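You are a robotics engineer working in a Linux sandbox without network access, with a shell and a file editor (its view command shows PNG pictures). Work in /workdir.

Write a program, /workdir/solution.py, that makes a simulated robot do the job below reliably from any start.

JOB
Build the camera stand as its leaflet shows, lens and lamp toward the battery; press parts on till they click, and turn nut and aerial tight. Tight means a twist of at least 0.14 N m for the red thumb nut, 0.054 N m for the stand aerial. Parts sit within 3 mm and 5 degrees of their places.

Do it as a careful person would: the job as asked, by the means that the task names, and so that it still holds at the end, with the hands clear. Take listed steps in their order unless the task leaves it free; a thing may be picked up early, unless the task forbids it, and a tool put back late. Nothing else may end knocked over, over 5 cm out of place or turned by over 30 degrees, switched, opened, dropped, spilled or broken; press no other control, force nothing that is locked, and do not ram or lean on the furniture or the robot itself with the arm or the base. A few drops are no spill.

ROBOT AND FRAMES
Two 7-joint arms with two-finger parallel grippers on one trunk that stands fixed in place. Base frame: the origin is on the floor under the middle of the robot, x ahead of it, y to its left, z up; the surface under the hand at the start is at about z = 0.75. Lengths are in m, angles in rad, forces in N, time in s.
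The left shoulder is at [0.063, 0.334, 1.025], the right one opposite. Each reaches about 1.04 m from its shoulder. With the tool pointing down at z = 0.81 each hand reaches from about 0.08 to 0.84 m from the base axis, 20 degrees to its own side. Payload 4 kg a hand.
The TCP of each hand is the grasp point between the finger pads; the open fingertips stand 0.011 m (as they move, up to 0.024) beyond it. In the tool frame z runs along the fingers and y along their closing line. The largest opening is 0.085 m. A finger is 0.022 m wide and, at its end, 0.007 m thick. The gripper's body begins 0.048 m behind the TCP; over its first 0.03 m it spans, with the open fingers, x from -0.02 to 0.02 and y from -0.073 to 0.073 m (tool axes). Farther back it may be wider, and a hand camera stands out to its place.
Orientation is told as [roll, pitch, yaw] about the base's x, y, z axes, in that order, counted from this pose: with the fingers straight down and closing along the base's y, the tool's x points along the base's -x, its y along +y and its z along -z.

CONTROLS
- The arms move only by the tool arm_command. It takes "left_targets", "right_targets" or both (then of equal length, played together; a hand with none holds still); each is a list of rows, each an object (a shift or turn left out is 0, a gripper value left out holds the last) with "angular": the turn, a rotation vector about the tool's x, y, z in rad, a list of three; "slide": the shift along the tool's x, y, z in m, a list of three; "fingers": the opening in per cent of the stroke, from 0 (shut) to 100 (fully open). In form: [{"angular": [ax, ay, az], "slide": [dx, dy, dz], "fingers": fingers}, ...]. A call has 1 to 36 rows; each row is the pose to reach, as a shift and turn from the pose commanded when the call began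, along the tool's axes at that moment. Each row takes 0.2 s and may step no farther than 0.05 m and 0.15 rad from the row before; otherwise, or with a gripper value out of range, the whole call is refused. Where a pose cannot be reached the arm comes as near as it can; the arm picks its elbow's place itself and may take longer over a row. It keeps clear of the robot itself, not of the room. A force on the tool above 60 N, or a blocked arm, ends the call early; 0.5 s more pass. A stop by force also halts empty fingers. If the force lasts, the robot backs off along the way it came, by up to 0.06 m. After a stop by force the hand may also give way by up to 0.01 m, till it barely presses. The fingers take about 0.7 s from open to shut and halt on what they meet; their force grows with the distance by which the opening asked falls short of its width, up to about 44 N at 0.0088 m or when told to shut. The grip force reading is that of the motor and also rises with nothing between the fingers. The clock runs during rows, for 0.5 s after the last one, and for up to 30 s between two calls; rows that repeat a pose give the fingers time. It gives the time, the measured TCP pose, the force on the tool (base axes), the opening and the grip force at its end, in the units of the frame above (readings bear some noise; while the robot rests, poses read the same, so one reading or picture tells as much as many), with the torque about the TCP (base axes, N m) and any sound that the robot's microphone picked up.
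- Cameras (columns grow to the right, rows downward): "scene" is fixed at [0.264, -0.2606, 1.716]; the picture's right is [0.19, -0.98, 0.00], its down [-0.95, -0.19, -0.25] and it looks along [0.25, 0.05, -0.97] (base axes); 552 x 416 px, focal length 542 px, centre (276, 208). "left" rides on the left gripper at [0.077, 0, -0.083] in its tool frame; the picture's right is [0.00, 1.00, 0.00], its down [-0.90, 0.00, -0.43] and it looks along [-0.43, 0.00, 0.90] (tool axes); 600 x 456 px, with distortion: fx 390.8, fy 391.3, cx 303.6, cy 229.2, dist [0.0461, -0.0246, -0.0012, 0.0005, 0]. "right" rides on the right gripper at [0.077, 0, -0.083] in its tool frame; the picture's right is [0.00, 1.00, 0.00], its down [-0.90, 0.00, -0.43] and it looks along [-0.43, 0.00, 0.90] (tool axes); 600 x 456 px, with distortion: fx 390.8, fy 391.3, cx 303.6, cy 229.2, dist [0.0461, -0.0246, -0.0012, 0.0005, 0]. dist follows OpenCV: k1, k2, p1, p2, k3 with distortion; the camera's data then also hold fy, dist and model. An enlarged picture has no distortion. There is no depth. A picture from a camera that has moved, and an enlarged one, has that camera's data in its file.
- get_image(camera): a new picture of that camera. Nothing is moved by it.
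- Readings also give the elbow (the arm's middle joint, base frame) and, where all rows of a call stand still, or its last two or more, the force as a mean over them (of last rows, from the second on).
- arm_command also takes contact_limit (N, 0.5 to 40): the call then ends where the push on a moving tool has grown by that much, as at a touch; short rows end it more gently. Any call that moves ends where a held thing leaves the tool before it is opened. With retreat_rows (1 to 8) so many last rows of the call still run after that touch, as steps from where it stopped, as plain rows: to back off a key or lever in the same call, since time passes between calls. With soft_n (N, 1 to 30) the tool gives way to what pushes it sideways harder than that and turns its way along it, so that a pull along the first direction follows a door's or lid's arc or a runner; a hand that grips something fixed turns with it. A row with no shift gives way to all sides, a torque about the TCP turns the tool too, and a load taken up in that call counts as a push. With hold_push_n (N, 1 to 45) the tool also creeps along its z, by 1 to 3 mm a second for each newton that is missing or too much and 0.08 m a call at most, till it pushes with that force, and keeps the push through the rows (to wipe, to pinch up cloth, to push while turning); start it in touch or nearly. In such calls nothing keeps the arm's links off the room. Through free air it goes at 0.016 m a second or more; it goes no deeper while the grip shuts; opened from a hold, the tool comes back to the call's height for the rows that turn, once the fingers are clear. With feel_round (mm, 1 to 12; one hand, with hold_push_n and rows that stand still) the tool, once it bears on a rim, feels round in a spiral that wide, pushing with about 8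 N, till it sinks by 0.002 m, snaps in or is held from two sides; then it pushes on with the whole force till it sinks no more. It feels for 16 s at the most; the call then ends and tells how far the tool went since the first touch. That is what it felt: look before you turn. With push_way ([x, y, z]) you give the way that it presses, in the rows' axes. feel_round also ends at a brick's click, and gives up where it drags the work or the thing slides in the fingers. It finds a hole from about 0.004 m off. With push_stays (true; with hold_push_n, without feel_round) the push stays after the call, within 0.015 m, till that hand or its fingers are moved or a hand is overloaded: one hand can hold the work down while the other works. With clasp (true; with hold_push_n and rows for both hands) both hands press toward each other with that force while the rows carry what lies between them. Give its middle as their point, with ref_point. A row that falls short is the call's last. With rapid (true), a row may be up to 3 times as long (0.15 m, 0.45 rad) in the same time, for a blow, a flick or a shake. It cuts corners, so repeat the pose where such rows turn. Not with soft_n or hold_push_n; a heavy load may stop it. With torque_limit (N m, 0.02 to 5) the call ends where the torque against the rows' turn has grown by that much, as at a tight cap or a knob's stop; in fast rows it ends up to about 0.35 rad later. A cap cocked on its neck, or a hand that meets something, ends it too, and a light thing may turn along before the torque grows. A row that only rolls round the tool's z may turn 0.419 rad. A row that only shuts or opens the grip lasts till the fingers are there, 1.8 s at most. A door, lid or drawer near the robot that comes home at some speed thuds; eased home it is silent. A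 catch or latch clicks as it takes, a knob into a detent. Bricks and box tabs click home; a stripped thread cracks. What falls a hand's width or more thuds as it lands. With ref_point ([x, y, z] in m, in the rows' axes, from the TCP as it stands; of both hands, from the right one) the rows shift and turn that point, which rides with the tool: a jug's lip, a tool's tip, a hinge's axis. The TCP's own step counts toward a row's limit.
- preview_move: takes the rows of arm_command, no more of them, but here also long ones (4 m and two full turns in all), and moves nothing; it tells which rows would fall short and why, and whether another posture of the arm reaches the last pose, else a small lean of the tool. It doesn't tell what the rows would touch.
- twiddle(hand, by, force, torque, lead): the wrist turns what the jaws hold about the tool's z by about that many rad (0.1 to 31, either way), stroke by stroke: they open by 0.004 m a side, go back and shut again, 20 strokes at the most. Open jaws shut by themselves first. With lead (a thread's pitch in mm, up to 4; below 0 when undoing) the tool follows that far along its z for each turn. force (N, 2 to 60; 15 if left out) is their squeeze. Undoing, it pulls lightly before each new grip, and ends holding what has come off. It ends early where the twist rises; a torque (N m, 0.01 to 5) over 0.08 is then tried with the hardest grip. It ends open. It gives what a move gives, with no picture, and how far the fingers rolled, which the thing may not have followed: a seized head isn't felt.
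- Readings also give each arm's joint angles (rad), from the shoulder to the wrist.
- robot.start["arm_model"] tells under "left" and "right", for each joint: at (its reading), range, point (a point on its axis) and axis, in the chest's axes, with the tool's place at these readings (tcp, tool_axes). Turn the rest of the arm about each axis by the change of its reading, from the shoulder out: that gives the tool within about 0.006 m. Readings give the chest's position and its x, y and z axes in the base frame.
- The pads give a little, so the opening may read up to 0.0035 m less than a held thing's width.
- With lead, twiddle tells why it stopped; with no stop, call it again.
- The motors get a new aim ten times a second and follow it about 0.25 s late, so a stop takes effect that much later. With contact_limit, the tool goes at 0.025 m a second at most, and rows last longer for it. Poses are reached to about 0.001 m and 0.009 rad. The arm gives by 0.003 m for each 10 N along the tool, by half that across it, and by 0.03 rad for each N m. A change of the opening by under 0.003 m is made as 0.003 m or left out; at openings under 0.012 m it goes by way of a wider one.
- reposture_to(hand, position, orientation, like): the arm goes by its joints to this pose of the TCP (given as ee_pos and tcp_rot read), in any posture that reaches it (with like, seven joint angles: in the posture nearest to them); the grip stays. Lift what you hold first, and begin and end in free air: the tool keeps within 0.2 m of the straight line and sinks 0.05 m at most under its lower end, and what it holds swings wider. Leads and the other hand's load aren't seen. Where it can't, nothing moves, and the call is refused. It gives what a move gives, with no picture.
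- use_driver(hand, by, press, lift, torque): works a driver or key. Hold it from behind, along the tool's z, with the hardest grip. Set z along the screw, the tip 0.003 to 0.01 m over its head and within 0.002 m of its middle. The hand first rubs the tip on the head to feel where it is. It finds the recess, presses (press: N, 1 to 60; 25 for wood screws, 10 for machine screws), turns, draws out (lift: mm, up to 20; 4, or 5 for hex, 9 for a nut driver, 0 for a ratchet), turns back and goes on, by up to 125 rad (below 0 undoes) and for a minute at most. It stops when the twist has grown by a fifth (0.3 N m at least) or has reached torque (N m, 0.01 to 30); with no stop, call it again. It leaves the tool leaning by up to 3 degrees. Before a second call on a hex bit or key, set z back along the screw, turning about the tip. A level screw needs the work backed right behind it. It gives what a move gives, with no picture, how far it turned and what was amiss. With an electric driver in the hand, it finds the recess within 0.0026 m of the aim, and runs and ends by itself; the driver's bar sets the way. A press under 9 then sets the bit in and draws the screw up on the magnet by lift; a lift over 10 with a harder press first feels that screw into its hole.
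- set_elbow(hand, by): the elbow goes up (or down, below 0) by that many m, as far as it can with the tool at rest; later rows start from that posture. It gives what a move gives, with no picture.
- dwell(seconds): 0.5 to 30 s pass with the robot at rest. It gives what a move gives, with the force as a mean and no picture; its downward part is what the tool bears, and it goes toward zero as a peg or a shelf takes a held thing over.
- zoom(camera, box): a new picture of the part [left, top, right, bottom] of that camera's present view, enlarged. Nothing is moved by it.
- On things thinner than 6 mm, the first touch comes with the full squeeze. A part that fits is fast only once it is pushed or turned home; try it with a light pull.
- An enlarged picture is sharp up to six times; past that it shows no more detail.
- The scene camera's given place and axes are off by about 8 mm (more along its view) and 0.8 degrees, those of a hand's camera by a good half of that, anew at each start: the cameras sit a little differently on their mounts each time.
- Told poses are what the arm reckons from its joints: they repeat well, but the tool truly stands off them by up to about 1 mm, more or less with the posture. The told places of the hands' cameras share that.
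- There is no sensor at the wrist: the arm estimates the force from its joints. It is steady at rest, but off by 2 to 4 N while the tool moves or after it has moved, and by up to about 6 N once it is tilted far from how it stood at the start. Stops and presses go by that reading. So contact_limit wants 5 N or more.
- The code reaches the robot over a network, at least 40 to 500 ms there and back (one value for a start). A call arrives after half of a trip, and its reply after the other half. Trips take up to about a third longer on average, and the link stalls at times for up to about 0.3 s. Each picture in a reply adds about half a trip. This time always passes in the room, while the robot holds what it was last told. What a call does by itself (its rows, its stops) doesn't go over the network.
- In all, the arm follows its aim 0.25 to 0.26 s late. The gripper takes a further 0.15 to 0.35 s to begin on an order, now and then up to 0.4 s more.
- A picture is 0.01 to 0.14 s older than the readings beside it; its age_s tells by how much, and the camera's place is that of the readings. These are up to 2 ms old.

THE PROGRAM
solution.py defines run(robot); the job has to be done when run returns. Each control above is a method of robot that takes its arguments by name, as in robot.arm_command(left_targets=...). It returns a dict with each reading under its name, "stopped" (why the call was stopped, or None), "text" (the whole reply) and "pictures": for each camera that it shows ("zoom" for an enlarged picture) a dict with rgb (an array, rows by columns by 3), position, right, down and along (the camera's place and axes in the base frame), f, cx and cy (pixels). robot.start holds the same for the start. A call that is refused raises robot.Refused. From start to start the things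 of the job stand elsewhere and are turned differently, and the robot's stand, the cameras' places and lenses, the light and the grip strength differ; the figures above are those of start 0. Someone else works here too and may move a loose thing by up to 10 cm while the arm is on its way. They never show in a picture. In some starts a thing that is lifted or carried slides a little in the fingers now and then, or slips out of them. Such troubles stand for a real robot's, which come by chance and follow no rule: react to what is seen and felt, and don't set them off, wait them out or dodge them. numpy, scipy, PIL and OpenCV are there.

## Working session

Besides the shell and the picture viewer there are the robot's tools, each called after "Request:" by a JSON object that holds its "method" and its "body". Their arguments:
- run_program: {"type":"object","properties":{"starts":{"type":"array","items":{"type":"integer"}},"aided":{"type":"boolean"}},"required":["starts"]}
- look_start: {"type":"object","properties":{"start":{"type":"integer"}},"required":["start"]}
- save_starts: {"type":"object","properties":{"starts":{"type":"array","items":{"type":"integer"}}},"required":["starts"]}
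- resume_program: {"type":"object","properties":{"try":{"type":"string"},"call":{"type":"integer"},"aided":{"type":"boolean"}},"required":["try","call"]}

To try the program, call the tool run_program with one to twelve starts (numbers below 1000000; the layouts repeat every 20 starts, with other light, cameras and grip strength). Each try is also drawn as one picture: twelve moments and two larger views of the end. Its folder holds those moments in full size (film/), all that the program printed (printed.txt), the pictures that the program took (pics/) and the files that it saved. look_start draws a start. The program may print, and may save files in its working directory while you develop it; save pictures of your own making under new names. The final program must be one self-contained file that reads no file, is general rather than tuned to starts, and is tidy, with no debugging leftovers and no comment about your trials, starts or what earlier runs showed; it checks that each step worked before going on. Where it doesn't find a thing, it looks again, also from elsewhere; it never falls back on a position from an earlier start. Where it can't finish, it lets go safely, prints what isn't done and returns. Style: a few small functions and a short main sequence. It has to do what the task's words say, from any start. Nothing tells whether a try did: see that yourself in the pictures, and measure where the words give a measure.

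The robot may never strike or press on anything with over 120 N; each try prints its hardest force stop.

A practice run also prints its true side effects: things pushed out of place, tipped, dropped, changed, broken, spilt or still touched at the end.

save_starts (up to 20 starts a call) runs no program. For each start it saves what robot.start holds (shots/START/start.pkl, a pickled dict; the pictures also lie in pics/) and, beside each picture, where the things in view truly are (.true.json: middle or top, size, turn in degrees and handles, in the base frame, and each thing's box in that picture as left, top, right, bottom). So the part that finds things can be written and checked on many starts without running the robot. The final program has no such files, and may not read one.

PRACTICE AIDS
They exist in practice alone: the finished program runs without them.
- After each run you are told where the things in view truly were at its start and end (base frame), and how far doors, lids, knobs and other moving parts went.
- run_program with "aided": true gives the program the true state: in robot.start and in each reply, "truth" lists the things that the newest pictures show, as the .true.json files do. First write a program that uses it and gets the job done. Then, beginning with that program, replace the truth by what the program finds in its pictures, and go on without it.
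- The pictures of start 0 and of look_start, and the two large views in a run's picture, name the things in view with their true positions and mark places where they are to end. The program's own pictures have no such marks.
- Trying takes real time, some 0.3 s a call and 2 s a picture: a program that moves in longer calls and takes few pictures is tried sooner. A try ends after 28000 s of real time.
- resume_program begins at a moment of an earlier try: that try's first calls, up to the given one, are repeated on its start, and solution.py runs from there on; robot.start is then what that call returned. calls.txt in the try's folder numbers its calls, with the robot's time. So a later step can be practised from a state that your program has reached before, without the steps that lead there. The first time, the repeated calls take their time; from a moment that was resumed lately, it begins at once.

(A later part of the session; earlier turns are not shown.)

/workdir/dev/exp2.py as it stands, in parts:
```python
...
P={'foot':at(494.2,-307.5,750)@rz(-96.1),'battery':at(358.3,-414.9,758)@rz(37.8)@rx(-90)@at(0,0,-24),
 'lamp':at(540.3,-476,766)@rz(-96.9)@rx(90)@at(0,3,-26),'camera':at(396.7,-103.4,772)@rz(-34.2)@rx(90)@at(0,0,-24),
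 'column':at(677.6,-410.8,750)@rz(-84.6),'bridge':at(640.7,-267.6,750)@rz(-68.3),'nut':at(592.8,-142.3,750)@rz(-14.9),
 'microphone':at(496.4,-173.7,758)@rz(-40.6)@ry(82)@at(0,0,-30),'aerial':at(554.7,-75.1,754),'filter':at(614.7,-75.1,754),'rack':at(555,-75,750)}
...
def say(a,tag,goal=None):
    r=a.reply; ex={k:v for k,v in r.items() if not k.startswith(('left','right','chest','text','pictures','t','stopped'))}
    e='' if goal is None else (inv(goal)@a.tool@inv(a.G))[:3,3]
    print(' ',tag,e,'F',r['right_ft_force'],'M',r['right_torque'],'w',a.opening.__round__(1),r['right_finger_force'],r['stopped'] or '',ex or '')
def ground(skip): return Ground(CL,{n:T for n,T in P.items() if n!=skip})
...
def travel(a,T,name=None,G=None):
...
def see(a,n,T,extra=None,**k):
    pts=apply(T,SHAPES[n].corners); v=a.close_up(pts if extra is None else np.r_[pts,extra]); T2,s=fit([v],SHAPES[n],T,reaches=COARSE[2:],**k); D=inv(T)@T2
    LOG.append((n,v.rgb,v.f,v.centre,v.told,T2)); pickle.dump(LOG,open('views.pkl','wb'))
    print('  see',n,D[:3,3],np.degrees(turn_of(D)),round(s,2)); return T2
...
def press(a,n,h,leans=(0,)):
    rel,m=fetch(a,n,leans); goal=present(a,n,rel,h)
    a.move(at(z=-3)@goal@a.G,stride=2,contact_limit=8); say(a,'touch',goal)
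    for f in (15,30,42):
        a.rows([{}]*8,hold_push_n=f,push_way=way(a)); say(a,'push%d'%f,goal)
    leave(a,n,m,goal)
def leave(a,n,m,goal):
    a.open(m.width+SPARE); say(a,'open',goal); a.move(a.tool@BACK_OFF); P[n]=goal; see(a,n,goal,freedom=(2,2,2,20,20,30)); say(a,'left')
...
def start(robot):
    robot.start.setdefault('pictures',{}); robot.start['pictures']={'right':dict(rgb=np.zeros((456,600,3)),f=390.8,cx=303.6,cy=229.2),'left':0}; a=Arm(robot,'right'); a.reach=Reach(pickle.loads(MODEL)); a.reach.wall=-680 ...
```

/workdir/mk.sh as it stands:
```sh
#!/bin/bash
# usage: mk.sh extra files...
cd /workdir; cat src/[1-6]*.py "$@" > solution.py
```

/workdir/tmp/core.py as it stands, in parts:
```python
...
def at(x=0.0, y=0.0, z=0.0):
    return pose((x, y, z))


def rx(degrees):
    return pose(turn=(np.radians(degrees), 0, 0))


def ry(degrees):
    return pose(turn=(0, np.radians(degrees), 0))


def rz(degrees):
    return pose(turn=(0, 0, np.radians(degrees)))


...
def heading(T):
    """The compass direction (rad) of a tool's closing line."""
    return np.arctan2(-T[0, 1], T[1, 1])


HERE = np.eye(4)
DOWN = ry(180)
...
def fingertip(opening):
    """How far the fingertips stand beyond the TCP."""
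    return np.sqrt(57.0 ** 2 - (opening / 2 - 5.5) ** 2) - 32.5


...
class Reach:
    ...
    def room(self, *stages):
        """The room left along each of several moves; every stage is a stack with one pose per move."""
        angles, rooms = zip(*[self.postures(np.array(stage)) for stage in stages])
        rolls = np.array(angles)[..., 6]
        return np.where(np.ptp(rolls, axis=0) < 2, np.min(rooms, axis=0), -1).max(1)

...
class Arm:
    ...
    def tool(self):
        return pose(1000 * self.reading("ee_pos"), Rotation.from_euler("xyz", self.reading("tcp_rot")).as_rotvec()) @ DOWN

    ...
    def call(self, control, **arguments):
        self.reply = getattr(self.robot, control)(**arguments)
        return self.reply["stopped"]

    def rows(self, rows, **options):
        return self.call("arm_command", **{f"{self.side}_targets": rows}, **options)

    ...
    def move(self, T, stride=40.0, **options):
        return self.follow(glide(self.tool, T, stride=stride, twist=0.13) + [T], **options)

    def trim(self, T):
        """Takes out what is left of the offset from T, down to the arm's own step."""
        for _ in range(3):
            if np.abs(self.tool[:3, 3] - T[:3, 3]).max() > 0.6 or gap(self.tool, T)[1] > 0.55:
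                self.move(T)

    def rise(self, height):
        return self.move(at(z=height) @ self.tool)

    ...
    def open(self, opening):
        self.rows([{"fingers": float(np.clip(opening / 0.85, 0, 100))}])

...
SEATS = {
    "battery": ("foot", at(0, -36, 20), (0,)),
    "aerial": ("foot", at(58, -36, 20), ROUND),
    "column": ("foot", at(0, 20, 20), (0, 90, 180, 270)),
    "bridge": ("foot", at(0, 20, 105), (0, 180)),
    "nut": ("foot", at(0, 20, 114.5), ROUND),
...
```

View /workdir/tmp/a.png

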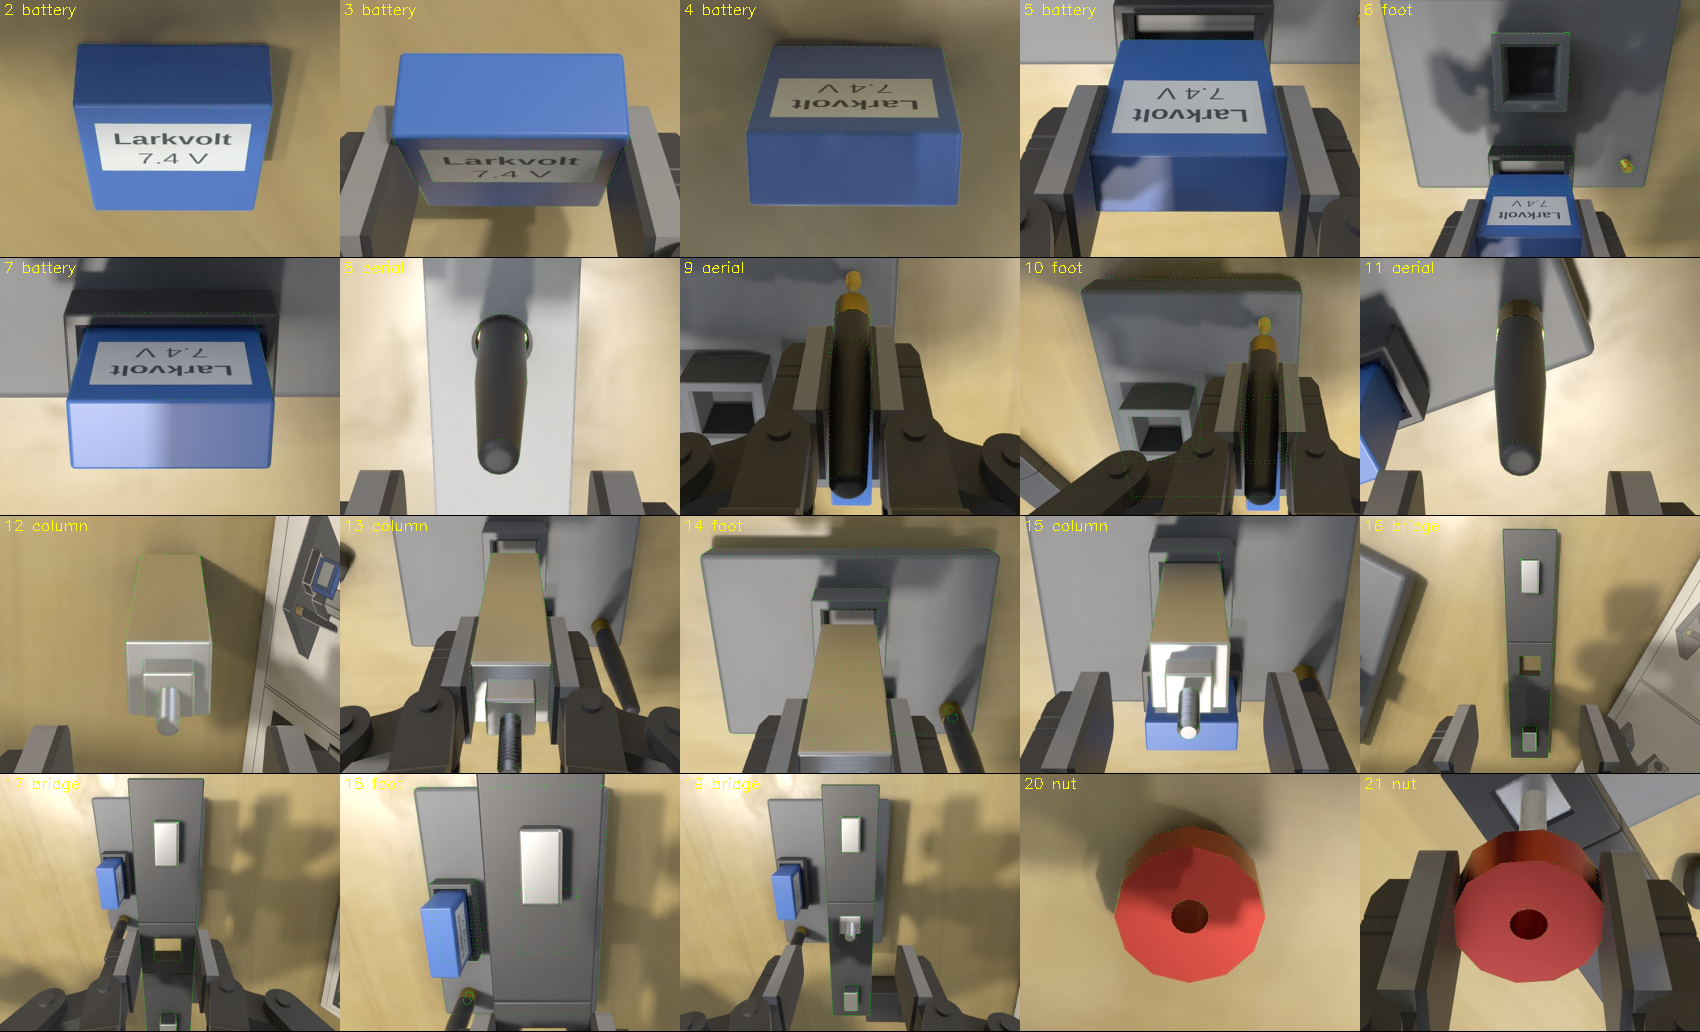

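```bash
cd /workdir
cat > tmp/t.py <<'E'
def done(*names):
    for n in names: P[n]=P[SEATS[n][0]]@SEATS[n][1]
def run(robot):
    a=start(robot); done('battery','aerial','column','bridge','nut')
    try:
        press(a,'camera',10)
        press(a,'lamp',10)
        for y in (0,):
          for t,z in ((50,0),(25,0)):
            T=P['lamp']@at(0,-16,40)@rz(-90+y)@ry(-t+0)@DOWN@at(z=-70)
            if a.reach.room([T])[0]<0.03: T=P['lamp']@at(0,-16,40)@rz(90+y)@ry(t)@DOWN@at(z=-70)
            print(a.reach.room([T]))
            travel(a,T); see(a,'lamp',P['lamp'],freedom=(2,2,2,20,20,30))
    except Stop as e: print('STOP',e)
E
sed -i 's/for f in (15,30,42):/for f in (10,18,26,34):/' dev/exp2.py
python3 - <<'E'
s=open('/workdir/dev/exp2.py').read()
s=s.replace("say(a,'push%d'%f,goal)\n","say(a,'push%d'%f,goal)\n        if a.reply.get('heard'): break\n")
s=s.replace("if not k.startswith(('left'","if not k.startswith(('hardest','stops','left'")
s=s.replace("r['stopped'] or ''","(r['stopped'] or '')[:70]")
open('/workdir/dev/exp2.py','w').write(s)
E
./mk.sh dev/exp2.py dev/model.py tmp/t.py; python3 -c "import solution"
```

```text
(no output)
```

Request:
{"method": "resume_program", "body": {"try": "013_start0", "call": 132}}

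```text
start 0: the program ran to its end; ended at 715 s after 118 calls; force stops 0; side effects: none; picture: runs/014_start0/film.png
truly, at the start (base frame, m): stand foot middle [0.495, -0.308, 0.77], turned -96.0 degrees; stand bridge middle [0.641, -0.268, 0.759], turned -68.0 degrees; lamp filter middle [0.615, -0.075, 0.781], turned 0.0 degrees; stand battery middle [0.359, -0.415, 0.758], turned -142.0 degrees; stand aerial middle [0.555, -0.075, 0.791], turned -90.0 degrees; stand column middle [0.678, -0.412, 0.805], turned -85.0 degrees; red thumb nut middle [0.593, -0.142, 0.757], turned -15.0 degrees; stand camera middle [0.397, -0.103, 0.768], turned -34.0 degrees; stand lamp middle [0.541, -0.476, 0.766], turned -97.0 degrees; plug-in microphone middle [0.497, -0.174, 0.758], turned -171.0 degrees; thumb nut middle [0.46, 0.05, 0.757], turned -90.0 degrees; pack cover middle [0.48, 0.2, 0.754], turned -90.0 degrees; contact board middle [0.605, 0.05, 0.754], turned 0.0 degrees; pack base middle [0.565, 0.2, 0.8], turned -90.0 degrees; battery cell middle [0.69, 0.119, 0.786], turned -90.0 degrees; battery cell middle [0.69, 0.152, 0.786], turned -90.0 degrees
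truly, at the end (base frame, m): stand foot middle [0.495, -0.308, 0.77], turned -96.0 degrees; stand bridge middle [0.515, -0.31, 0.865], turned -96.0 degrees; lamp filter middle [0.615, -0.075, 0.781], turned 0.0 degrees; stand battery middle [0.459, -0.304, 0.794], turned 84.0 degrees; stand aerial middle [0.452, -0.361, 0.808], turned -166.0 degrees; stand column middle [0.514, -0.31, 0.825], turned 174.0 degrees; red thumb nut middle [0.514, -0.31, 0.872], turned -74.0 degrees; stand camera middle [0.518, -0.252, 0.89], turned -96.0 degrees; stand lamp middle [0.504, -0.367, 0.892], turned -96.0 degrees; plug-in microphone middle [0.497, -0.174, 0.758], turned -171.0 degrees; camera stand leaflet middle [0.811, -0.345, 0.883], turned -88.0 degrees; cell spacer middle [0.605, 0.35, 0.755], turned 0.0 degrees; pack cover middle [0.48, 0.2, 0.754], turned -90.0 degrees; pack base middle [0.565, 0.2, 0.8], turned -90.0 degrees
.5  769. ]
  travel top 965.0 [0.5 0.2] dq 0.02 elbow [ 305.9 -410.  1356.7] 
  see lamp [ 0.3 -0.  -0.2] [ 0.  -0.1 -0. ] 0.88
  gripped [0. 0. 0.] F [0.2, 0.6, 0.7] M [0.03, -0.01, 0.18] w 50.0 43.6  
  travel top 861.0 [0.7 0.2] dq 0.53 elbow [ 371.9 -344.8 1305.9] 
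  see lamp [ 0.2 -0.4 -0.1] [0.6 0.1 0. ] 0.8
  down [-0.  -0.7  0.3] F [-0.4, 0.3, -0.5] M [-0.08, 0.08, 0.12] w 50.0 43.8 stopped in row 7 (right hand): the force on the tool changed by as muc 
 move 0.1 -35 55 [ 564.8 -531.7  750. ]
  travel top 846.0 [0.5 0.5] dq 0.02 elbow [ 421.8 -335.1 1240. ] 
  see lamp [-0.7 -0.   0.5] [ 0.  -0.5  0. ] 0.73
  gripped [ 0.1  0.  -0. ] F [0.3, 2.5, 0.8] M [-0.3, -0.1, 0.19] w 50.0 43.4  
  travel top 810.0 [0.4 0.1] dq 0.93 elbow [ 439.9 -175.9 1119.9] (array([  4. ,  13.3,   9.3,  10.8,  -0.3,  13.7, -19.4]), array([  0.5,  11.8,  -0. ,  10.6,   7.6,  15.5, -24.2]))
  see lamp [ 0.8 -0.1 -1.1] [-0.1 -0.   0.1] 0.74
  down [ 0.4 -0.2 -1.2] F [-0.5, 2.3, 0.9] M [-0.26, -0.43, 0.17] w 50.0 43.6 stopped in row 7 (right hand): the force on the tool changed by as muc 
 mount 0.2 50
  travel top 860.0 [0.5 0.3] dq 1.09 elbow [ 273.1 -609.1 1257. ] (array([ -8.9,  10. , -10.9,  14. ,   9. ,  12.8,   7.9]), array([-3.7,  7.2, -0. , 14.3,  0. ,  9.9, 14.2]))
  see lamp [ 0.4  0.  -0. ] [0.  0.  0.5] 0.75
  gripped [-0.1 -0.   0. ] F [-0.1, 0.5, -1.5] M [0.04, -0.15, 0.17] w 50.0 42.9  
  travel top 958.0 [0.7 0.3] dq 0.22 elbow [ 239.8 -323.1 1405. ] 
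  see lamp [ 0.3  0.6 -1. ] [1.1 0.1 0. ] 0.86
  see foot [ 0.2  0.3 -0. ] [-0.  -0.   0.2] 0.57
  above [ 0.8  0.1 13. ] F [1.4, 1.5, -1.9] M [-0.18, 0.18, 0.08] w 50.0 43.1  
  touch [ 0.3  0.1 -1.6] F [-0.5, -1.6, 3.8] M [0.32, 0.01, 0.16] w 50.0 42.5  
  push10 [ 0.3  0.4 -2.5] F [-2.5, -2.3, 10.3] M [0.45, 0.01, 0.2] w 50.0 42.0  
  push18 [ 0.5  0.1 -3.1] F [-4.6, -1.9, 17.1] M [0.54, 0.04, 0.24] w 50.0 42.7  
  push26 [ 0.4  0.2 -3.6] F [-7.2, -2.3, 24.8] M [0.72, 0.02, 0.21] w 50.0 43.0  
  push34 [ 0.7  0.4 -4.6] F [-9.5, -2.3, 33.0] M [0.82, 0.12, 0.12] w 50.0 42.9  
  open [ 0.9  0.1 -3.2] F [-0.7, 1.1, -0.7] M [-0.04, -0.03, 0.02] w 68.0 0.1  
  see lamp [-0.2 -2.5 -2.2] [-1.5  0.5 -0.4] 0.6
  left  F [-0.4, -0.3, -1.3] M [0.08, -0.08, -0.01] w 68.0 0.0  
[-0.5]
  travel top 969.0 [16.  15.3] dq 0.61 elbow [ 405.  -389.1 1258.1] 
  see lamp [-0.1 -0.9  0.5] [-1.8  0.2 -0.3] 0.69
[0.3]
  travel top 971.0 [0.3 0.3] dq 0.32 elbow [ 354.  -318.8 1325.9] 
  see lamp [ 0.1 -1.5  0.3] [ 1.   0.  -0.2] 0.87
```

```bash
cd /workdir && head -42 runs/014_start0/printed.txt | cut -c1-170; python3 dev/show.py runs/014_start0 "range(0,18)" 5 340
```

```text
== camera 502.9
 move 0.1 0 0 [ 356.7 -118.3  772. ]
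  travel top 960.0 [0.6 0.1] dq 0.06 elbow [ 193.1 -170.1 1390. ] 
  see camera [-0.3 -0.   0.2] [ 0.  0. -0.] 1.0
  gripped [ 0. -0. -0.] F [-1.1, 0.6, -1.1] M [-0.03, 0.05, 0.06] w 42.1 43.4  
  travel top 810.0 [0.4 0.2] dq 0.63 elbow [ 261.1 -238.9 1383. ] 
  see camera [-0.2 -0.3 -0.6] [-0.1 -0.1 -0.1] 0.87
  down [ 0.4 -0.6  0.7] F [-1.4, 0.2, 0.4] M [-0.03, -0.09, 0.06] w 42.1 43.6 stopped in row 7 (right hand): the force on the tool changed by as muc 
 move 0.1 -35 55 [ 373.8 -109.3  750. ]
  travel top 850.0 [0.5 0.3] dq 0.26 elbow [ 390.1 -267.9 1279.1] 
  see camera [ 0.7 -0.   1.2] [ 0.  0. -0.] 0.98
  gripped [ 0. -0.  0.] F [-0.1, 0.7, -0.3] M [-0.14, -0.11, 0.14] w 42.1 43.2  
  travel top 808.0 [0.5 0.1] dq 0.34 elbow [  60.1   39.  1228. ] 
  see camera [ 0.3 -0.4 -0.3] [ 0.  -0.   0.1] 0.96
  down [-0.3  0.3  0. ] F [-1.8, 1.8, 0.2] M [-0.01, -0.18, 0.14] w 42.1 42.9 stopped in row 7 (right hand): the force on the tool changed by as muc 
 mount 0.3 42
  travel top 859.0 [0.6 0.3] dq 0.55 elbow [ 257.1 -293.9 1395. ] 
  see camera [ 0.1  0.6 -0. ] [-0.   0.   0.2] 0.94
  gripped [ 0.1 -0.1 -0. ] F [0.0, 0.7, 1.4] M [-0.04, -0.02, 0.17] w 42.1 42.8  
  travel top 954.0 [0.6 0.2] dq 0.06 elbow [ 251.  -310.  1399.1] 
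  see camera [ 0.2  0.1 -0.5] [0.3 0.  0. ] 0.88
  see foot [ 0.  -0.3 -0. ] [-0.   0.  -0.1] 0.55
  above [ 0.2 -0.3 13. ] F [1.1, -0.5, -2.0] M [0.14, -0.02, 0.07] w 42.1 42.9  
  touch [-0.4  0.3 -1.5] F [1.0, 2.2, 1.3] M [-0.21, 0.11, 0.19] w 42.1 43.4  
  push10 [-0.6  0.8 -3.4] F [-0.4, 0.9, 9.0] M [-0.23, 0.25, 0.2] w 42.1 43.5  
  push18 [-0.5  0.9 -3.9] F [-2.7, 2.1, 17.0] M [-0.35, 0.35, 0.21] w 42.1 43.4  
  push26 [-0.8  1.2 -4.9] F [-4.8, 1.9, 25.2] M [-0.54, 0.48, 0.25] w 42.1 43.5  
  push34 [-1.3  1.6 -6.2] F [-6.1, 2.5, 35.0] M [-0.85, 0.55, 0.28] w 42.5 44.4  
  open [-1.3  1.2 -3.9] F [-0.2, 1.6, -1.5] M [-0.07, 0.02, 0.01] w 60.1 0.0  
  see camera [-1.3  1.7 -1.3] [-0.4 -0.1 -2.1] 0.51
  left  F [-1.3, 1.3, -2.7] M [-0.13, -0.19, 0.05] w 60.1 0.2  
== lamp 589.4
 move 1.5 0 0 [ 548.4 -525.5  769. ]
  travel top 965.0 [0.5 0.2] dq 0.02 elbow [ 305.9 -410.  1356.7] 
  see lamp [ 0.3 -0.  -0.2] [ 0.  -0.1 -0. ] 0.88
  gripped [0. 0. 0.] F [0.2, 0.6, 0.7] M [0.03, -0.01, 0.18] w 50.0 43.6  
  travel top 861.0 [0.7 0.2] dq 0.53 elbow [ 371.9 -344.8 1305.9] 
  see lamp [ 0.2 -0.4 -0.1] [0.6 0.1 0. ] 0.8
  down [-0.  -0.7  0.3] F [-0.4, 0.3, -0.5] M [-0.08, 0.08, 0.12] w 50.0 43.8 stopped in row 7 (right hand): the force on the tool changed by as muc 
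 move 0.1 -35 55 [ 564.8 -531.7  750. ]
  travel top 846.0 [0.5 0.5] dq 0.02 elbow [ 421.8 -335.1 1240. ] 
  see lamp [-0.7 -0.   0.5] [ 0.  -0.5  0. ] 0.73
```

View /workdir/tmp/a.png

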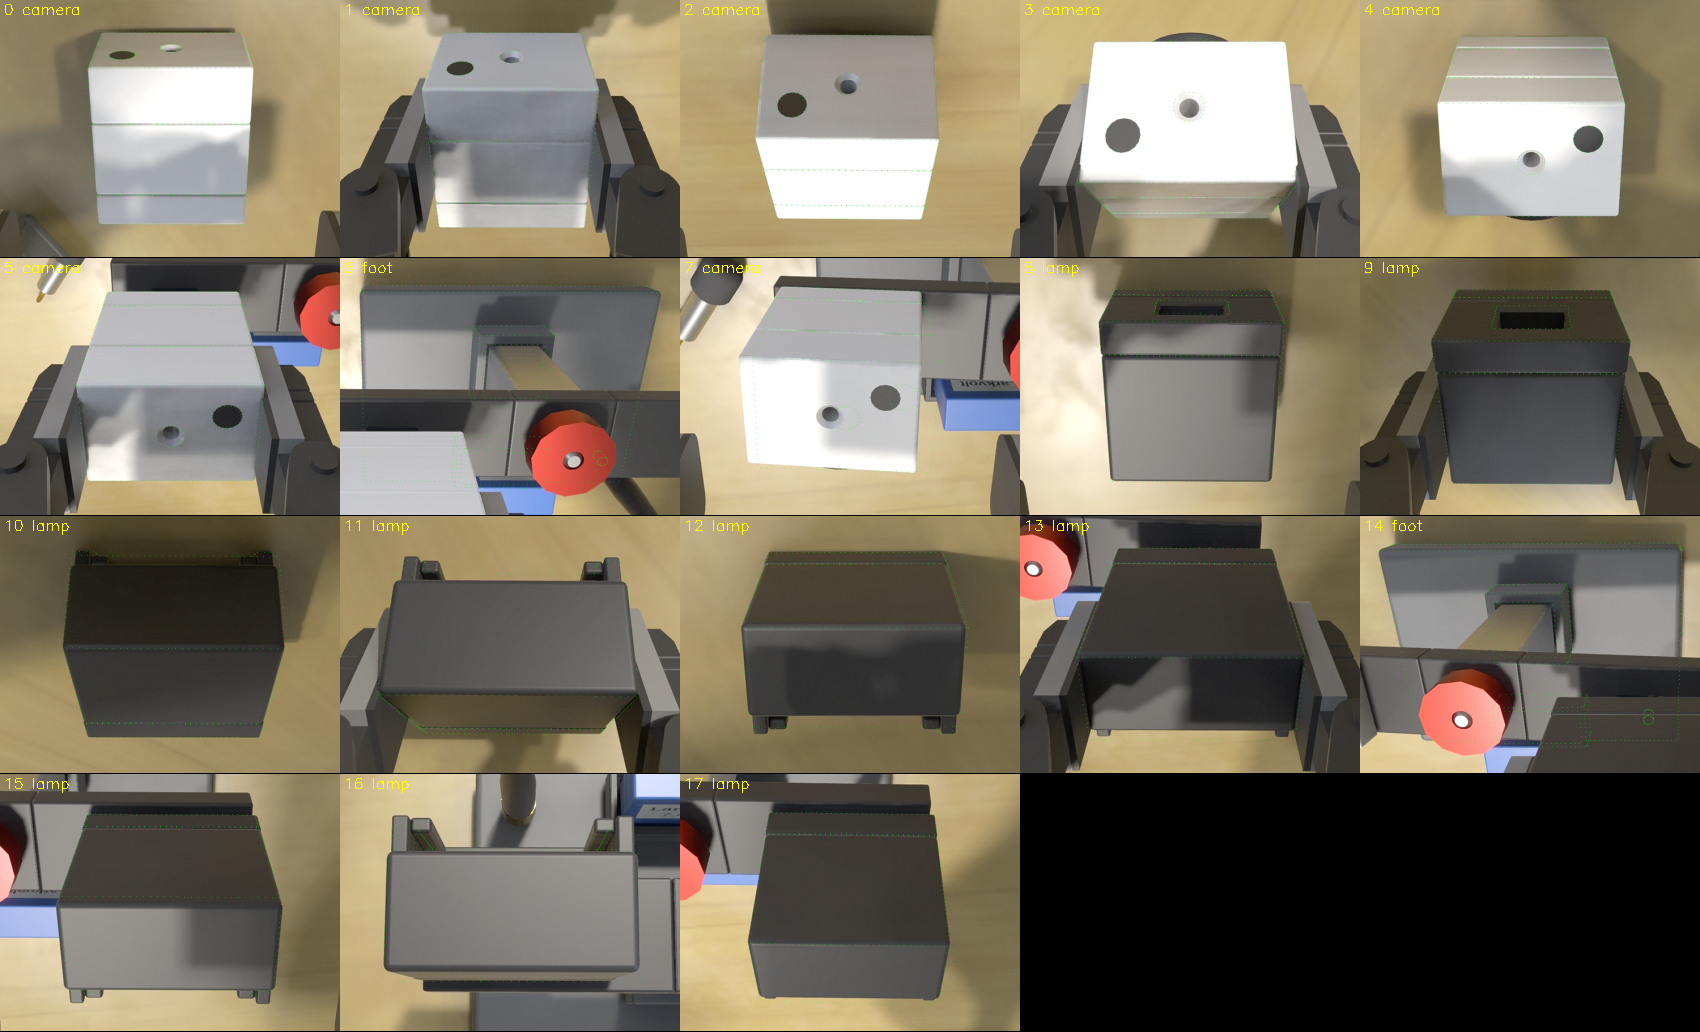

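```bash
cd /workdir && tail -3 runs/014_start0/calls.txt; head -2 runs/014_start0/calls.txt; cat > tmp/t.py <<'E'
def done(*names):
    for n in names: P[n]=P[SEATS[n][0]]@SEATS[n][1]
def toppress(a,n,h,forces,turn=90):
    a.open(0); G=at(z=h)@rz(turn)@DOWN@at(z=-fingertip(0)); a.G=G
    travel(a,at(z=15)@P[n]@G); a.move(at(z=-3)@P[n]@G,stride=2,contact_limit=6); say(a,'touch',P[n])
    for f in forces:
        a.rows([{}]*8,hold_push_n=f); say(a,'push%d'%f,P[n])
        if a.reply.get('heard'): break
    a.rise(20); say(a,'up',P[n])
def run(robot):
    a=start(robot); done('battery','aerial','column','bridge','nut','camera','lamp')
    try:
        toppress(a,'lamp',52,(10,20,30,38,45))
        toppress(a,'camera',48,(10,20,30,38,45))
    except Stop as e: print('STOP',e)
E
./mk.sh dev/exp2.py dev/model.py tmp/t.py; python3 -c "import solution"
```

```text
247 714.0 s arm_command
248 715.0 s arm_command
249 715.1 s zoom
1 5.2 s arm_command
2 6.9 s arm_command
```

Request:
{"method": "resume_program", "body": {"try": "014_start0", "call": 248}}

```text
start 0: the program ran to its end; ended at 758 s after 18 calls; force stops 0; side effects: cam camera is still touched; picture: runs/015_start0/film.png
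truly, at the start (base frame, m): stand foot middle [0.495, -0.308, 0.77], turned -96.0 degrees; stand bridge middle [0.641, -0.268, 0.759], turned -68.0 degrees; lamp filter middle [0.615, -0.075, 0.781], turned 0.0 degrees; stand battery middle [0.359, -0.415, 0.758], turned -142.0 degrees; stand aerial middle [0.555, -0.075, 0.791], turned -90.0 degrees; stand column middle [0.678, -0.412, 0.805], turned -85.0 degrees; red thumb nut middle [0.593, -0.142, 0.757], turned -15.0 degrees; stand camera middle [0.397, -0.103, 0.768], turned -34.0 degrees; stand lamp middle [0.541, -0.476, 0.766], turned -97.0 degrees; plug-in microphone middle [0.497, -0.174, 0.758], turned -171.0 degrees; thumb nut middle [0.46, 0.05, 0.757], turned -90.0 degrees; pack cover middle [0.48, 0.2, 0.754], turned -90.0 degrees; contact board middle [0.605, 0.05, 0.754], turned 0.0 degrees; pack base middle [0.565, 0.2, 0.8], turned -90.0 degrees; battery cell middle [0.69, 0.119, 0.786], turned -90.0 degrees; battery cell middle [0.69, 0.152, 0.786], turned -90.0 degrees
truly, at the end (base frame, m): stand foot middle [0.495, -0.308, 0.77], turned -96.0 degrees; stand bridge middle [0.515, -0.31, 0.865], turned -97.0 degrees; lamp filter middle [0.615, -0.075, 0.781], turned 0.0 degrees; stand battery middle [0.459, -0.304, 0.794], turned 84.0 degrees; stand aerial middle [0.452, -0.361, 0.808], turned -166.0 degrees; stand column middle [0.514, -0.31, 0.825], turned 174.0 degrees; red thumb nut middle [0.514, -0.31, 0.872], turned -74.0 degrees; stand camera middle [0.518, -0.25, 0.886], turned -96.0 degrees; stand lamp middle [0.504, -0.365, 0.896], turned -97.0 degrees; plug-in microphone middle [0.497, -0.174, 0.758], turned -171.0 degrees; camera stand leaflet middle [0.811, -0.345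, 0.883], turned -88.0 degrees; thumb nut middle [0.46, 0.05, 0.757], turned -90.0 degrees; contact board middle [0.605, 0.05, 0.754], turned 0.0 degrees; cell spacer middle [0.605, 0.35, 0.755], turned 0.0 degrees; pack cover middle [0.48, 0.2, 0.754], turned -90.0 degrees; battery cell middle [0.69, 0.119, 0.786], turned -90.0 degrees
  travel top 978.0 [0.8 0.3] dq 0.14 elbow [ 262.  -197.1 1369. ] 
  touch [ 0.5  0.2 -2. ] F [-0.8, -1.0, 2.2] M [0.0, -0.12, 0.08] w 0.0 35.4  
  push10 [ 3.2  0.6 -4.6] F [-1.4, -3.3, 9.2] M [-0.17, 0.22, 0.11] w 0.0 35.4  
  push20 [ 6.9  0.7 -7.1] F [-5.2, -7.6, 20.5] M [-0.34, 0.27, 0.13] w 0.0 34.8  {'heard': 'snap'}
  up [-0.1  0.   3.3] F [-0.1, 1.1, -0.8] M [-0.3, 0.03, 0.07] w 0.0 35.4  
  travel top 976.0 [0.6 0.3] dq 0.52 elbow [ 256. -355. 1396.] 
  touch [-2.   0.2 -0.9] F [0.3, 2.7, 2.1] M [-0.02, 0.05, 0.12] w 0.0 35.1  
  push10 [-4.   0.7 -4.5] F [-0.1, 4.1, 8.9] M [0.1, 0.1, 0.17] w 0.0 35.7  
  push20 [-5.4  1.  -6.4] F [-1.9, 6.2, 19.2] M [-0.04, 0.1, 0.19] w 0.0 35.4  
  push30 [-8.5  0.5 -8.3] F [-5.9, 7.7, 30.2] M [0.11, 0.29, 0.31] w 0.0 35.2  {'heard': 'snap'}
  up [-3.7  0.2 -3.4] F [1.4, 4.5, 2.8] M [0.02, 0.21, -0.01] w 0.0 35.4
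```

```bash
cd /workdir
cat > tmp/t.py <<'E'
def done(*names):
    for n in names: P[n]=P[SEATS[n][0]]@SEATS[n][1]
def truth(a,*names):
    r=a.robot.get_image(camera='right'); print('   ',[(t['name'],t['centre'],t['yaw']) for t in r.get('truth',[]) if any(n in t['name'] for n in names)])
def run(robot):
    a=start(robot); done('battery','aerial','column','bridge','nut')
    a.G=HERE
    a.move(a.tool@at(z=67)); a.trim(a.tool); print(a.tool[:3,3]); truth(a,'red','foot','bridge')
    for by,tq in ((-0.5,0.14),(-0.5,0.18),(2,0.2),(2,0.25),(2,0.3),(2,0.4),(-0.5,0.14),(-0.5,0.25),(2,0.5),(2,0.7)):
        a.call('twiddle',hand='right',by=by,torque=tq); r=a.reply; print(by,tq,r['t'],r['stopped'],r.get('fingers rolled'),r.get('strokes'),r.get('heard'),round(np.degrees(heading(a.tool))))
        truth(a,'red','foot','bridge')
    print(a.reply['text'])
E
./mk.sh dev/exp2.py dev/model.py tmp/t.py; python3 -c "import solution"
```

```text
(no output)
```

Request:
{"method": "resume_program", "body": {"try": "013_start0", "call": 132, "aided": true}}

```text
start 0: the program ran to its end; ended at 650 s after 22 calls; force stops 0; side effects: none; picture: runs/016_start0/film.png
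truly, at the start (base frame, m): stand foot middle [0.495, -0.308, 0.77], turned -96.0 degrees; stand bridge middle [0.641, -0.268, 0.759], turned -68.0 degrees; lamp filter middle [0.615, -0.075, 0.781], turned 0.0 degrees; stand battery middle [0.359, -0.415, 0.758], turned -142.0 degrees; stand aerial middle [0.555, -0.075, 0.791], turned -90.0 degrees; stand column middle [0.678, -0.412, 0.805], turned -85.0 degrees; red thumb nut middle [0.593, -0.142, 0.757], turned -15.0 degrees; stand camera middle [0.397, -0.103, 0.768], turned -34.0 degrees; stand lamp middle [0.541, -0.476, 0.766], turned -97.0 degrees; plug-in microphone middle [0.497, -0.174, 0.758], turned -171.0 degrees; thumb nut middle [0.46, 0.05, 0.757], turned -90.0 degrees; pack cover middle [0.48, 0.2, 0.754], turned -90.0 degrees; contact board middle [0.605, 0.05, 0.754], turned 0.0 degrees; pack base middle [0.565, 0.2, 0.8], turned -90.0 degrees; battery cell middle [0.69, 0.119, 0.786], turned -90.0 degrees; battery cell middle [0.69, 0.152, 0.786], turned -90.0 degrees
truly, at the end (base frame, m): stand foot middle [0.495, -0.308, 0.77], turned -96.0 degrees; stand bridge middle [0.515, -0.31, 0.865], turned -97.0 degrees; lamp filter middle [0.615, -0.075, 0.781], turned 0.0 degrees; stand battery middle [0.459, -0.304, 0.794], turned 84.0 degrees; stand aerial middle [0.452, -0.361, 0.808], turned -166.0 degrees; stand column middle [0.514, -0.31, 0.825], turned 174.0 degrees; red thumb nut middle [0.514, -0.31, 0.872], turned -76.0 degrees; stand lamp middle [0.541, -0.476, 0.766], turned -97.0 degrees; plug-in microphone middle [0.497, -0.174, 0.758], turned -171.0 degrees; camera stand leaflet middle [0.811, -0.345, 0.883], turned -88.0 degrees; thumb nut middle [0.46, 0.05, 0.757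], turned -90.0 degrees; contact board middle [0.605, 0.05, 0.754], turned 0.0 degrees; cell spacer middle [0.605, 0.35, 0.755], turned 0.0 degrees; pack cover middle [0.48, 0.2, 0.754], turned -90.0 degrees; pack base middle [0.565, 0.2, 0.8], turned -90.0 degrees
 ('red thumb nut', [0.514, -0.31, 0.872], -75.0)]
2 0.25 553.1 the twist at the wrist rose to the torque asked for 0.017 2 None 81
    [('stand foot', [0.495, -0.308, 0.77], -96.0), ('stand bridge', [0.515, -0.31, 0.865], -97.0), ('red thumb nut', [0.514, -0.31, 0.872], -76.0)]
2 0.3 565.3 the twist at the wrist rose to the torque asked for 0.017 2 None 80
    [('stand foot', [0.495, -0.308, 0.77], -96.0), ('stand bridge', [0.515, -0.31, 0.865], -97.0), ('red thumb nut', [0.514, -0.31, 0.872], -76.0)]
2 0.4 577.9 the twist at the wrist rose to the torque asked for 0.017 2 None 79
    [('stand foot', [0.495, -0.308, 0.77], -96.0), ('stand bridge', [0.515, -0.31, 0.865], -97.0), ('red thumb nut', [0.514, -0.31, 0.872], -76.0)]
-0.5 0.14 589.8 the twist at the wrist rose to the torque asked for 0.0 2 None 81
    [('stand foot', [0.495, -0.308, 0.77], -96.0), ('stand bridge', [0.515, -0.31, 0.865], -97.0), ('red thumb nut', [0.514, -0.31, 0.872], -75.0)]
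-0.5 0.25 604.1 None -0.506 2 None 114
    [('stand foot', [0.495, -0.308, 0.77], -96.0), ('stand bridge', [0.515, -0.31, 0.865], -97.0), ('red thumb nut', [0.514, -0.31, 0.872], -43.0)]
2 0.5 619.0 the twist at the wrist rose to the torque asked for 1.03 2 None 79
    [('stand foot', [0.495, -0.308, 0.77], -96.0), ('stand bridge', [0.515, -0.31, 0.865], -97.0), ('red thumb nut', [0.514, -0.31, 0.872], -76.0)]
2 0.7 649.7 it turns too hard, or the strokes slip, at about 0.63 N m 1.92 5 None 26
    [('stand foot', [0.495, -0.308, 0.77], -96.0), ('stand bridge', [0.515, -0.31, 0.865], -97.0), ('red thumb nut', [0.514, -0.31, 0.872], -76.0)]
t: 649.7
left_ee_pos: [0.3791, 0.42, 1.0994]
left_tcp_rot: [0.002, 0.0, 0.002]
left_ft_force: [0.6, -0.5, 0.9]
left_mean force: [0.61, -0.56, 0.93]
left_torque: [-0.01, 0.17, 0.13]
left_gripper_width: 0.0853
left_finger_force: 0.1
left_joint angles: [-1.299, 0.681, -1.881, 1.614, 0.654, 1.73, 2.597]
left_elbow: [0.1169, 0.584, 1.3551]
right_ee_pos: [0.5143, -0.3097, 0.8949]
right_tcp_rot: [0.002, -0.011, 0.454]
right_ft_force: [-0.8, 1.5, -0.7]
right_mean force: [-0.33, 0.86, -0.8]
right_torque: [-0.16, -0.21, 0.03]
right_gripper_width: 0.0382
right_finger_force: 0.0
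right_joint angles: [0.569, 0.595, 0.812, 1.742, -0.508, 1.018, -2.258]
right_elbow: [0.2659, -0.2072, 1.371]
chest position: [0.0001, 0.0001, 1.0251]
chest axes: [[1.0, 0.0, 0.0], [0.0, 1.0, 0.0], [0.0, 0.0, 1.0]]
fingers rolled: 1.92
strokes: 5
stopped: it turns too hard, or the strokes slip, at about 0.63 N m
```

```bash
cd /workdir && head -9 runs/016_start0/printed.txt | cut -c1-220
```

```text
[ 513.9 -309.4  893.1]
    [('stand foot', [0.495, -0.308, 0.77], -96.0), ('stand bridge', [0.515, -0.31, 0.865], -97.0), ('red thumb nut', [0.514, -0.31, 0.872], -70.0)]
-0.5 0.14 516.3 the twist at the wrist rose to the torque asked for 0.0 2 None 90
    [('stand foot', [0.495, -0.308, 0.77], -96.0), ('stand bridge', [0.515, -0.31, 0.865], -97.0), ('red thumb nut', [0.514, -0.31, 0.872], -68.0)]
-0.5 0.18 528.8 the twist at the wrist rose to the torque asked for -0.14 2 None 99
    [('stand foot', [0.495, -0.308, 0.77], -96.0), ('stand bridge', [0.515, -0.31, 0.865], -97.0), ('red thumb nut', [0.514, -0.31, 0.872], -57.0)]
2 0.2 541.1 the twist at the wrist rose to the torque asked for 0.192 2 None 82
    [('stand foot', [0.495, -0.308, 0.77], -96.0), ('stand bridge', [0.514, -0.31, 0.865], -97.0), ('red thumb nut', [0.514, -0.31, 0.872], -75.0)]
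2 0.25 553.1 the twist at the wrist rose to the torque asked for 0.017 2 None 81
```

```bash
cd /workdir && grep -n twiddle -A4 runs/013_start0/calls.txt | head -12
cat > tmp/t.py <<'E'
def truth(a,*names):
    r=a.robot.get_image(camera='right'); return [(t['centre'],t['yaw']) for t in r.get('truth',[]) if any(n in t['name'] for n in names)]
def run(robot):
    a=start(robot)
    print(a.tool[:3,3],truth(a,'aerial','foot'))
    for by,tq in ((-0.5,0.04),(2,0.07),(2,0.09),(2,0.12),(2,0.15),(-0.5,0.054),(-0.5,0.07),(-0.5,0.09),(2,0.12),(2,0.2),(2,0.3)):
        a.call('twiddle',hand='right',by=by,torque=tq); r=a.reply; print(by,tq,r['t'],r['stopped'],r.get('fingers rolled'),r.get('strokes'),r.get('heard'),round(np.degrees(heading(a.tool))),truth(a,'aerial','foot'))
E
./mk.sh dev/exp2.py dev/model.py tmp/t.py; python3 -c "import solution"
```

```text
66:66 176.3 s twiddle
67:67 212.9 s twiddle
68-68 214.1 s arm_command
69-69 215.3 s arm_command
70-70 215.4 s zoom
71-71 216.8 s arm_command
--
127:127 373.2 s twiddle
128:128 432.7 s twiddle
129:129 500.3 s twiddle
130-130 501.5 s arm_command
131-131 502.7 s arm_command
```

Request:
{"method": "resume_program", "body": {"try": "013_start0", "call": 67, "aided": true}}

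```text
start 0: the program ran to its end; ended at 326 s after 23 calls; force stops 0; side effects: none; picture: runs/017_start0/film.png
truly, at the start (base frame, m): stand foot middle [0.495, -0.308, 0.77], turned -96.0 degrees; stand bridge middle [0.641, -0.268, 0.759], turned -68.0 degrees; lamp filter middle [0.615, -0.075, 0.781], turned 0.0 degrees; stand battery middle [0.359, -0.415, 0.758], turned -142.0 degrees; stand aerial middle [0.555, -0.075, 0.791], turned -90.0 degrees; stand column middle [0.678, -0.412, 0.805], turned -85.0 degrees; red thumb nut middle [0.593, -0.142, 0.757], turned -15.0 degrees; stand camera middle [0.397, -0.103, 0.768], turned -34.0 degrees; stand lamp middle [0.541, -0.476, 0.766], turned -97.0 degrees; plug-in microphone middle [0.497, -0.174, 0.758], turned -171.0 degrees; thumb nut middle [0.46, 0.05, 0.757], turned -90.0 degrees; pack cover middle [0.48, 0.2, 0.754], turned -90.0 degrees; contact board middle [0.605, 0.05, 0.754], turned 0.0 degrees; pack base middle [0.565, 0.2, 0.8], turned -90.0 degrees; battery cell middle [0.69, 0.119, 0.786], turned -90.0 degrees; battery cell middle [0.69, 0.152, 0.786], turned -90.0 degrees
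truly, at the end (base frame, m): stand foot middle [0.494, -0.308, 0.77], turned -96.0 degrees; stand bridge middle [0.641, -0.268, 0.759], turned -68.0 degrees; lamp filter middle [0.615, -0.075, 0.781], turned 0.0 degrees; stand battery middle [0.459, -0.304, 0.794], turned 84.0 degrees; stand aerial middle [0.452, -0.361, 0.808], turned -175.0 degrees; stand column middle [0.678, -0.412, 0.805], turned -85.0 degrees; red thumb nut middle [0.593, -0.142, 0.757], turned -15.0 degrees; stand camera middle [0.397, -0.103, 0.768], turned -34.0 degrees; plug-in microphone middle [0.497, -0.174, 0.758], turned -171.0 degrees; camera stand leaflet middle [0.811, -0.345, 0.883], turned -88.0 degrees; thumb nut middle [0.46, 0.05, 0.757], turned -90.0 degrees; cell spacer middle [0.605, 0.35, 0.755], turned 0.0 degrees; pack cover middle [0.48, 0.2, 0.754], turned -90.0 degrees; pack base middle [0.565, 0.2, 0.8], turned -90.0 degrees; contact board middle [0.605, 0.05, 0.754], turned 0.0 degrees
[ 452.1 -361.4  820.3] [([0.494, -0.308, 0.77], -96.0), ([0.452, -0.361, 0.808], -166.0)]
-0.5 0.04 224.2 the twist at the wrist rose to the torque asked for -0.017 2 None 153 [([0.494, -0.308, 0.77], -96.0), ([0.452, -0.361, 0.808], -164.0)]
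2 0.07 235.6 the twist at the wrist rose to the torque asked for 0.017 2 None 150 [([0.494, -0.308, 0.77], -96.0), ([0.452, -0.361, 0.808], -168.0)]
2 0.09 247.5 the twist at the wrist rose to the torque asked for 0.035 2 None 143 [([0.494, -0.308, 0.77], -96.0), ([0.452, -0.361, 0.808], -173.0)]
2 0.12 259.1 the twist at the wrist rose to the torque asked for 0.035 2 None 134 [([0.494, -0.308, 0.77], -96.0), ([0.452, -0.361, 0.808], -174.0)]
2 0.15 271.4 the twist at the wrist rose to the torque asked for 0.14 2 None 123 [([0.494, -0.308, 0.77], -96.0), ([0.452, -0.361, 0.808], -171.0)]
-0.5 0.054 277.8 None -0.506 1 None 152 [([0.494, -0.308, 0.77], -96.0), ([0.452, -0.361, 0.808], -143.0)]
-0.5 0.07 283.8 None -0.506 1 None -180 [([0.494, -0.308, 0.77], -96.0), ([0.452, -0.361, 0.808], -113.0)]
-0.5 0.09 289.7 None -0.506 1 None -151 [([0.494, -0.308, 0.77], -96.0), ([0.452, -0.361, 0.808], -85.0)]
2 0.12 304.2 the twist at the wrist rose to the torque asked for 1.449 3 None 112 [([0.494, -0.308, 0.77], -96.0), ([0.452, -0.361, 0.808], -173.0)]
2 0.2 316.0 the twist at the wrist rose to the torque asked for 0.035 2 None 98 [([0.494, -0.308, 0.77], -96.0), ([0.452, -0.361, 0.808], -171.0)]
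2 0.3 325.4 None 2.007 2 None -16 [([0.494, -0.308, 0.77], -96.0), ([0.452, -0.361, 0.808], -175.0)]
```

```bash
cd /workdir && cat > tmp/t.py <<'E'
def truth(a,*names):
    r=a.robot.get_image(camera='right'); return [t['yaw'] for t in r.get('truth',[]) if any(n in t['name'] for n in names)]
def run(robot):
    a=start(robot); big=a.tool[2,3]>860
    if big: a.move(a.tool@at(z=67))
    n='red' if big else 'aerial'
    seq=((-1.5,1),(2,.03),(2,.06),(2,.09),(2,.12),(2,.14),(2,.17),(2,.2),(2,.25),(2,.35)) if big else ((-2,1),(3,.012),(3,.02),(3,.03),(3,.04),(3,.054),(3,.065),(3,.08),(3,.11),(3,.11),(3,.11),(3,.11))
    for by,tq in seq:
        a.call('twiddle',hand='right',by=by,torque=tq); r=a.reply; print(by,tq,(r['stopped'] or '')[:20],r.get('fingers rolled'),r.get('strokes'),round(np.degrees(heading(a.tool))),truth(a,n))
E
./mk.sh dev/exp2.py dev/model.py tmp/t.py; python3 -c "import solution"
```

```text
(no output)
```

Request:
{"method": "resume_program", "body": {"try": "013_start0", "call": 67, "aided": true}}

```text
start 0: the program ran to its end; ended at 355 s after 24 calls; force stops 0; side effects: none; picture: runs/018_start0/film.png
truly, at the start (base frame, m): stand foot middle [0.495, -0.308, 0.77], turned -96.0 degrees; stand bridge middle [0.641, -0.268, 0.759], turned -68.0 degrees; lamp filter middle [0.615, -0.075, 0.781], turned 0.0 degrees; stand battery middle [0.359, -0.415, 0.758], turned -142.0 degrees; stand aerial middle [0.555, -0.075, 0.791], turned -90.0 degrees; stand column middle [0.678, -0.412, 0.805], turned -85.0 degrees; red thumb nut middle [0.593, -0.142, 0.757], turned -15.0 degrees; stand camera middle [0.397, -0.103, 0.768], turned -34.0 degrees; stand lamp middle [0.541, -0.476, 0.766], turned -97.0 degrees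; plug-in microphone middle [0.497, -0.174, 0.758], turned -171.0 degrees; thumb nut middle [0.46, 0.05, 0.757], turned -90.0 degrees; pack cover middle [0.48, 0.2, 0.754], turned -90.0 degrees; contact board middle [0.605, 0.05, 0.754], turned 0.0 degrees; pack base middle [0.565, 0.2, 0.8], turned -90.0 degrees; battery cell middle [0.69, 0.119, 0.786], turned -90.0 degrees; battery cell middle [0.69, 0.152, 0.786], turned -90.0 degrees
truly, at the end (base frame, m): stand foot middle [0.494, -0.308, 0.77], turned -96.0 degrees; stand bridge middle [0.641, -0.268, 0.759], turned -68.0 degrees; lamp filter middle [0.615, -0.075, 0.781], turned 0.0 degrees; stand battery middle [0.459, -0.304, 0.794], turned 84.0 degrees; stand aerial middle [0.452, -0.361, 0.808], turned -174.0 degrees; stand column middle [0.678, -0.412, 0.805], turned -85.0 degrees; red thumb nut middle [0.593, -0.142, 0.757], turned -15.0 degrees; stand camera middle [0.397, -0.103, 0.768], turned -34.0 degrees; plug-in microphone middle [0.497, -0.174, 0.758], turned -171.0 degrees; camera stand leaflet middle [0.811, -0.345, 0.883], turned -88.0 degrees; thumb nut middle [0.46, 0.05, 0.757], turned -90.0 degrees; cell spacer middle [0.605, 0.35, 0.755], turned 0.0 degrees; pack cover middle [0.48, 0.2, 0.754], turned -90.0 degrees; pack base middle [0.565, 0.2, 0.8], turned -90.0 degrees; contact board middle [0.605, 0.05, 0.754], turned 0.0 degrees
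-2 1  -2.007 2 -93 [-51.0]
3 0.012 the twist at the wri 1.623 3 170 [-149.0]
3 0.02 the twist at the wri 0.035 2 165 [-156.0]
3 0.03 the twist at the wri 0.0 2 163 [-159.0]
3 0.04 the twist at the wri 0.017 2 161 [-162.0]
3 0.054 the twist at the wri 0.017 2 160 [-164.0]
3 0.065 the twist at the wri 0.035 2 158 [-167.0]
3 0.08 the twist at the wri 0.035 2 155 [-172.0]
3 0.11 the twist at the wri 0.035 2 146 [-173.0]
3 0.11 the twist at the wri 0.035 2 137 [-173.0]
3 0.11 the twist at the wri 0.035 2 128 [-174.0]
3 0.11 the twist at the wri 0.035 2 121 [-174.0]
```

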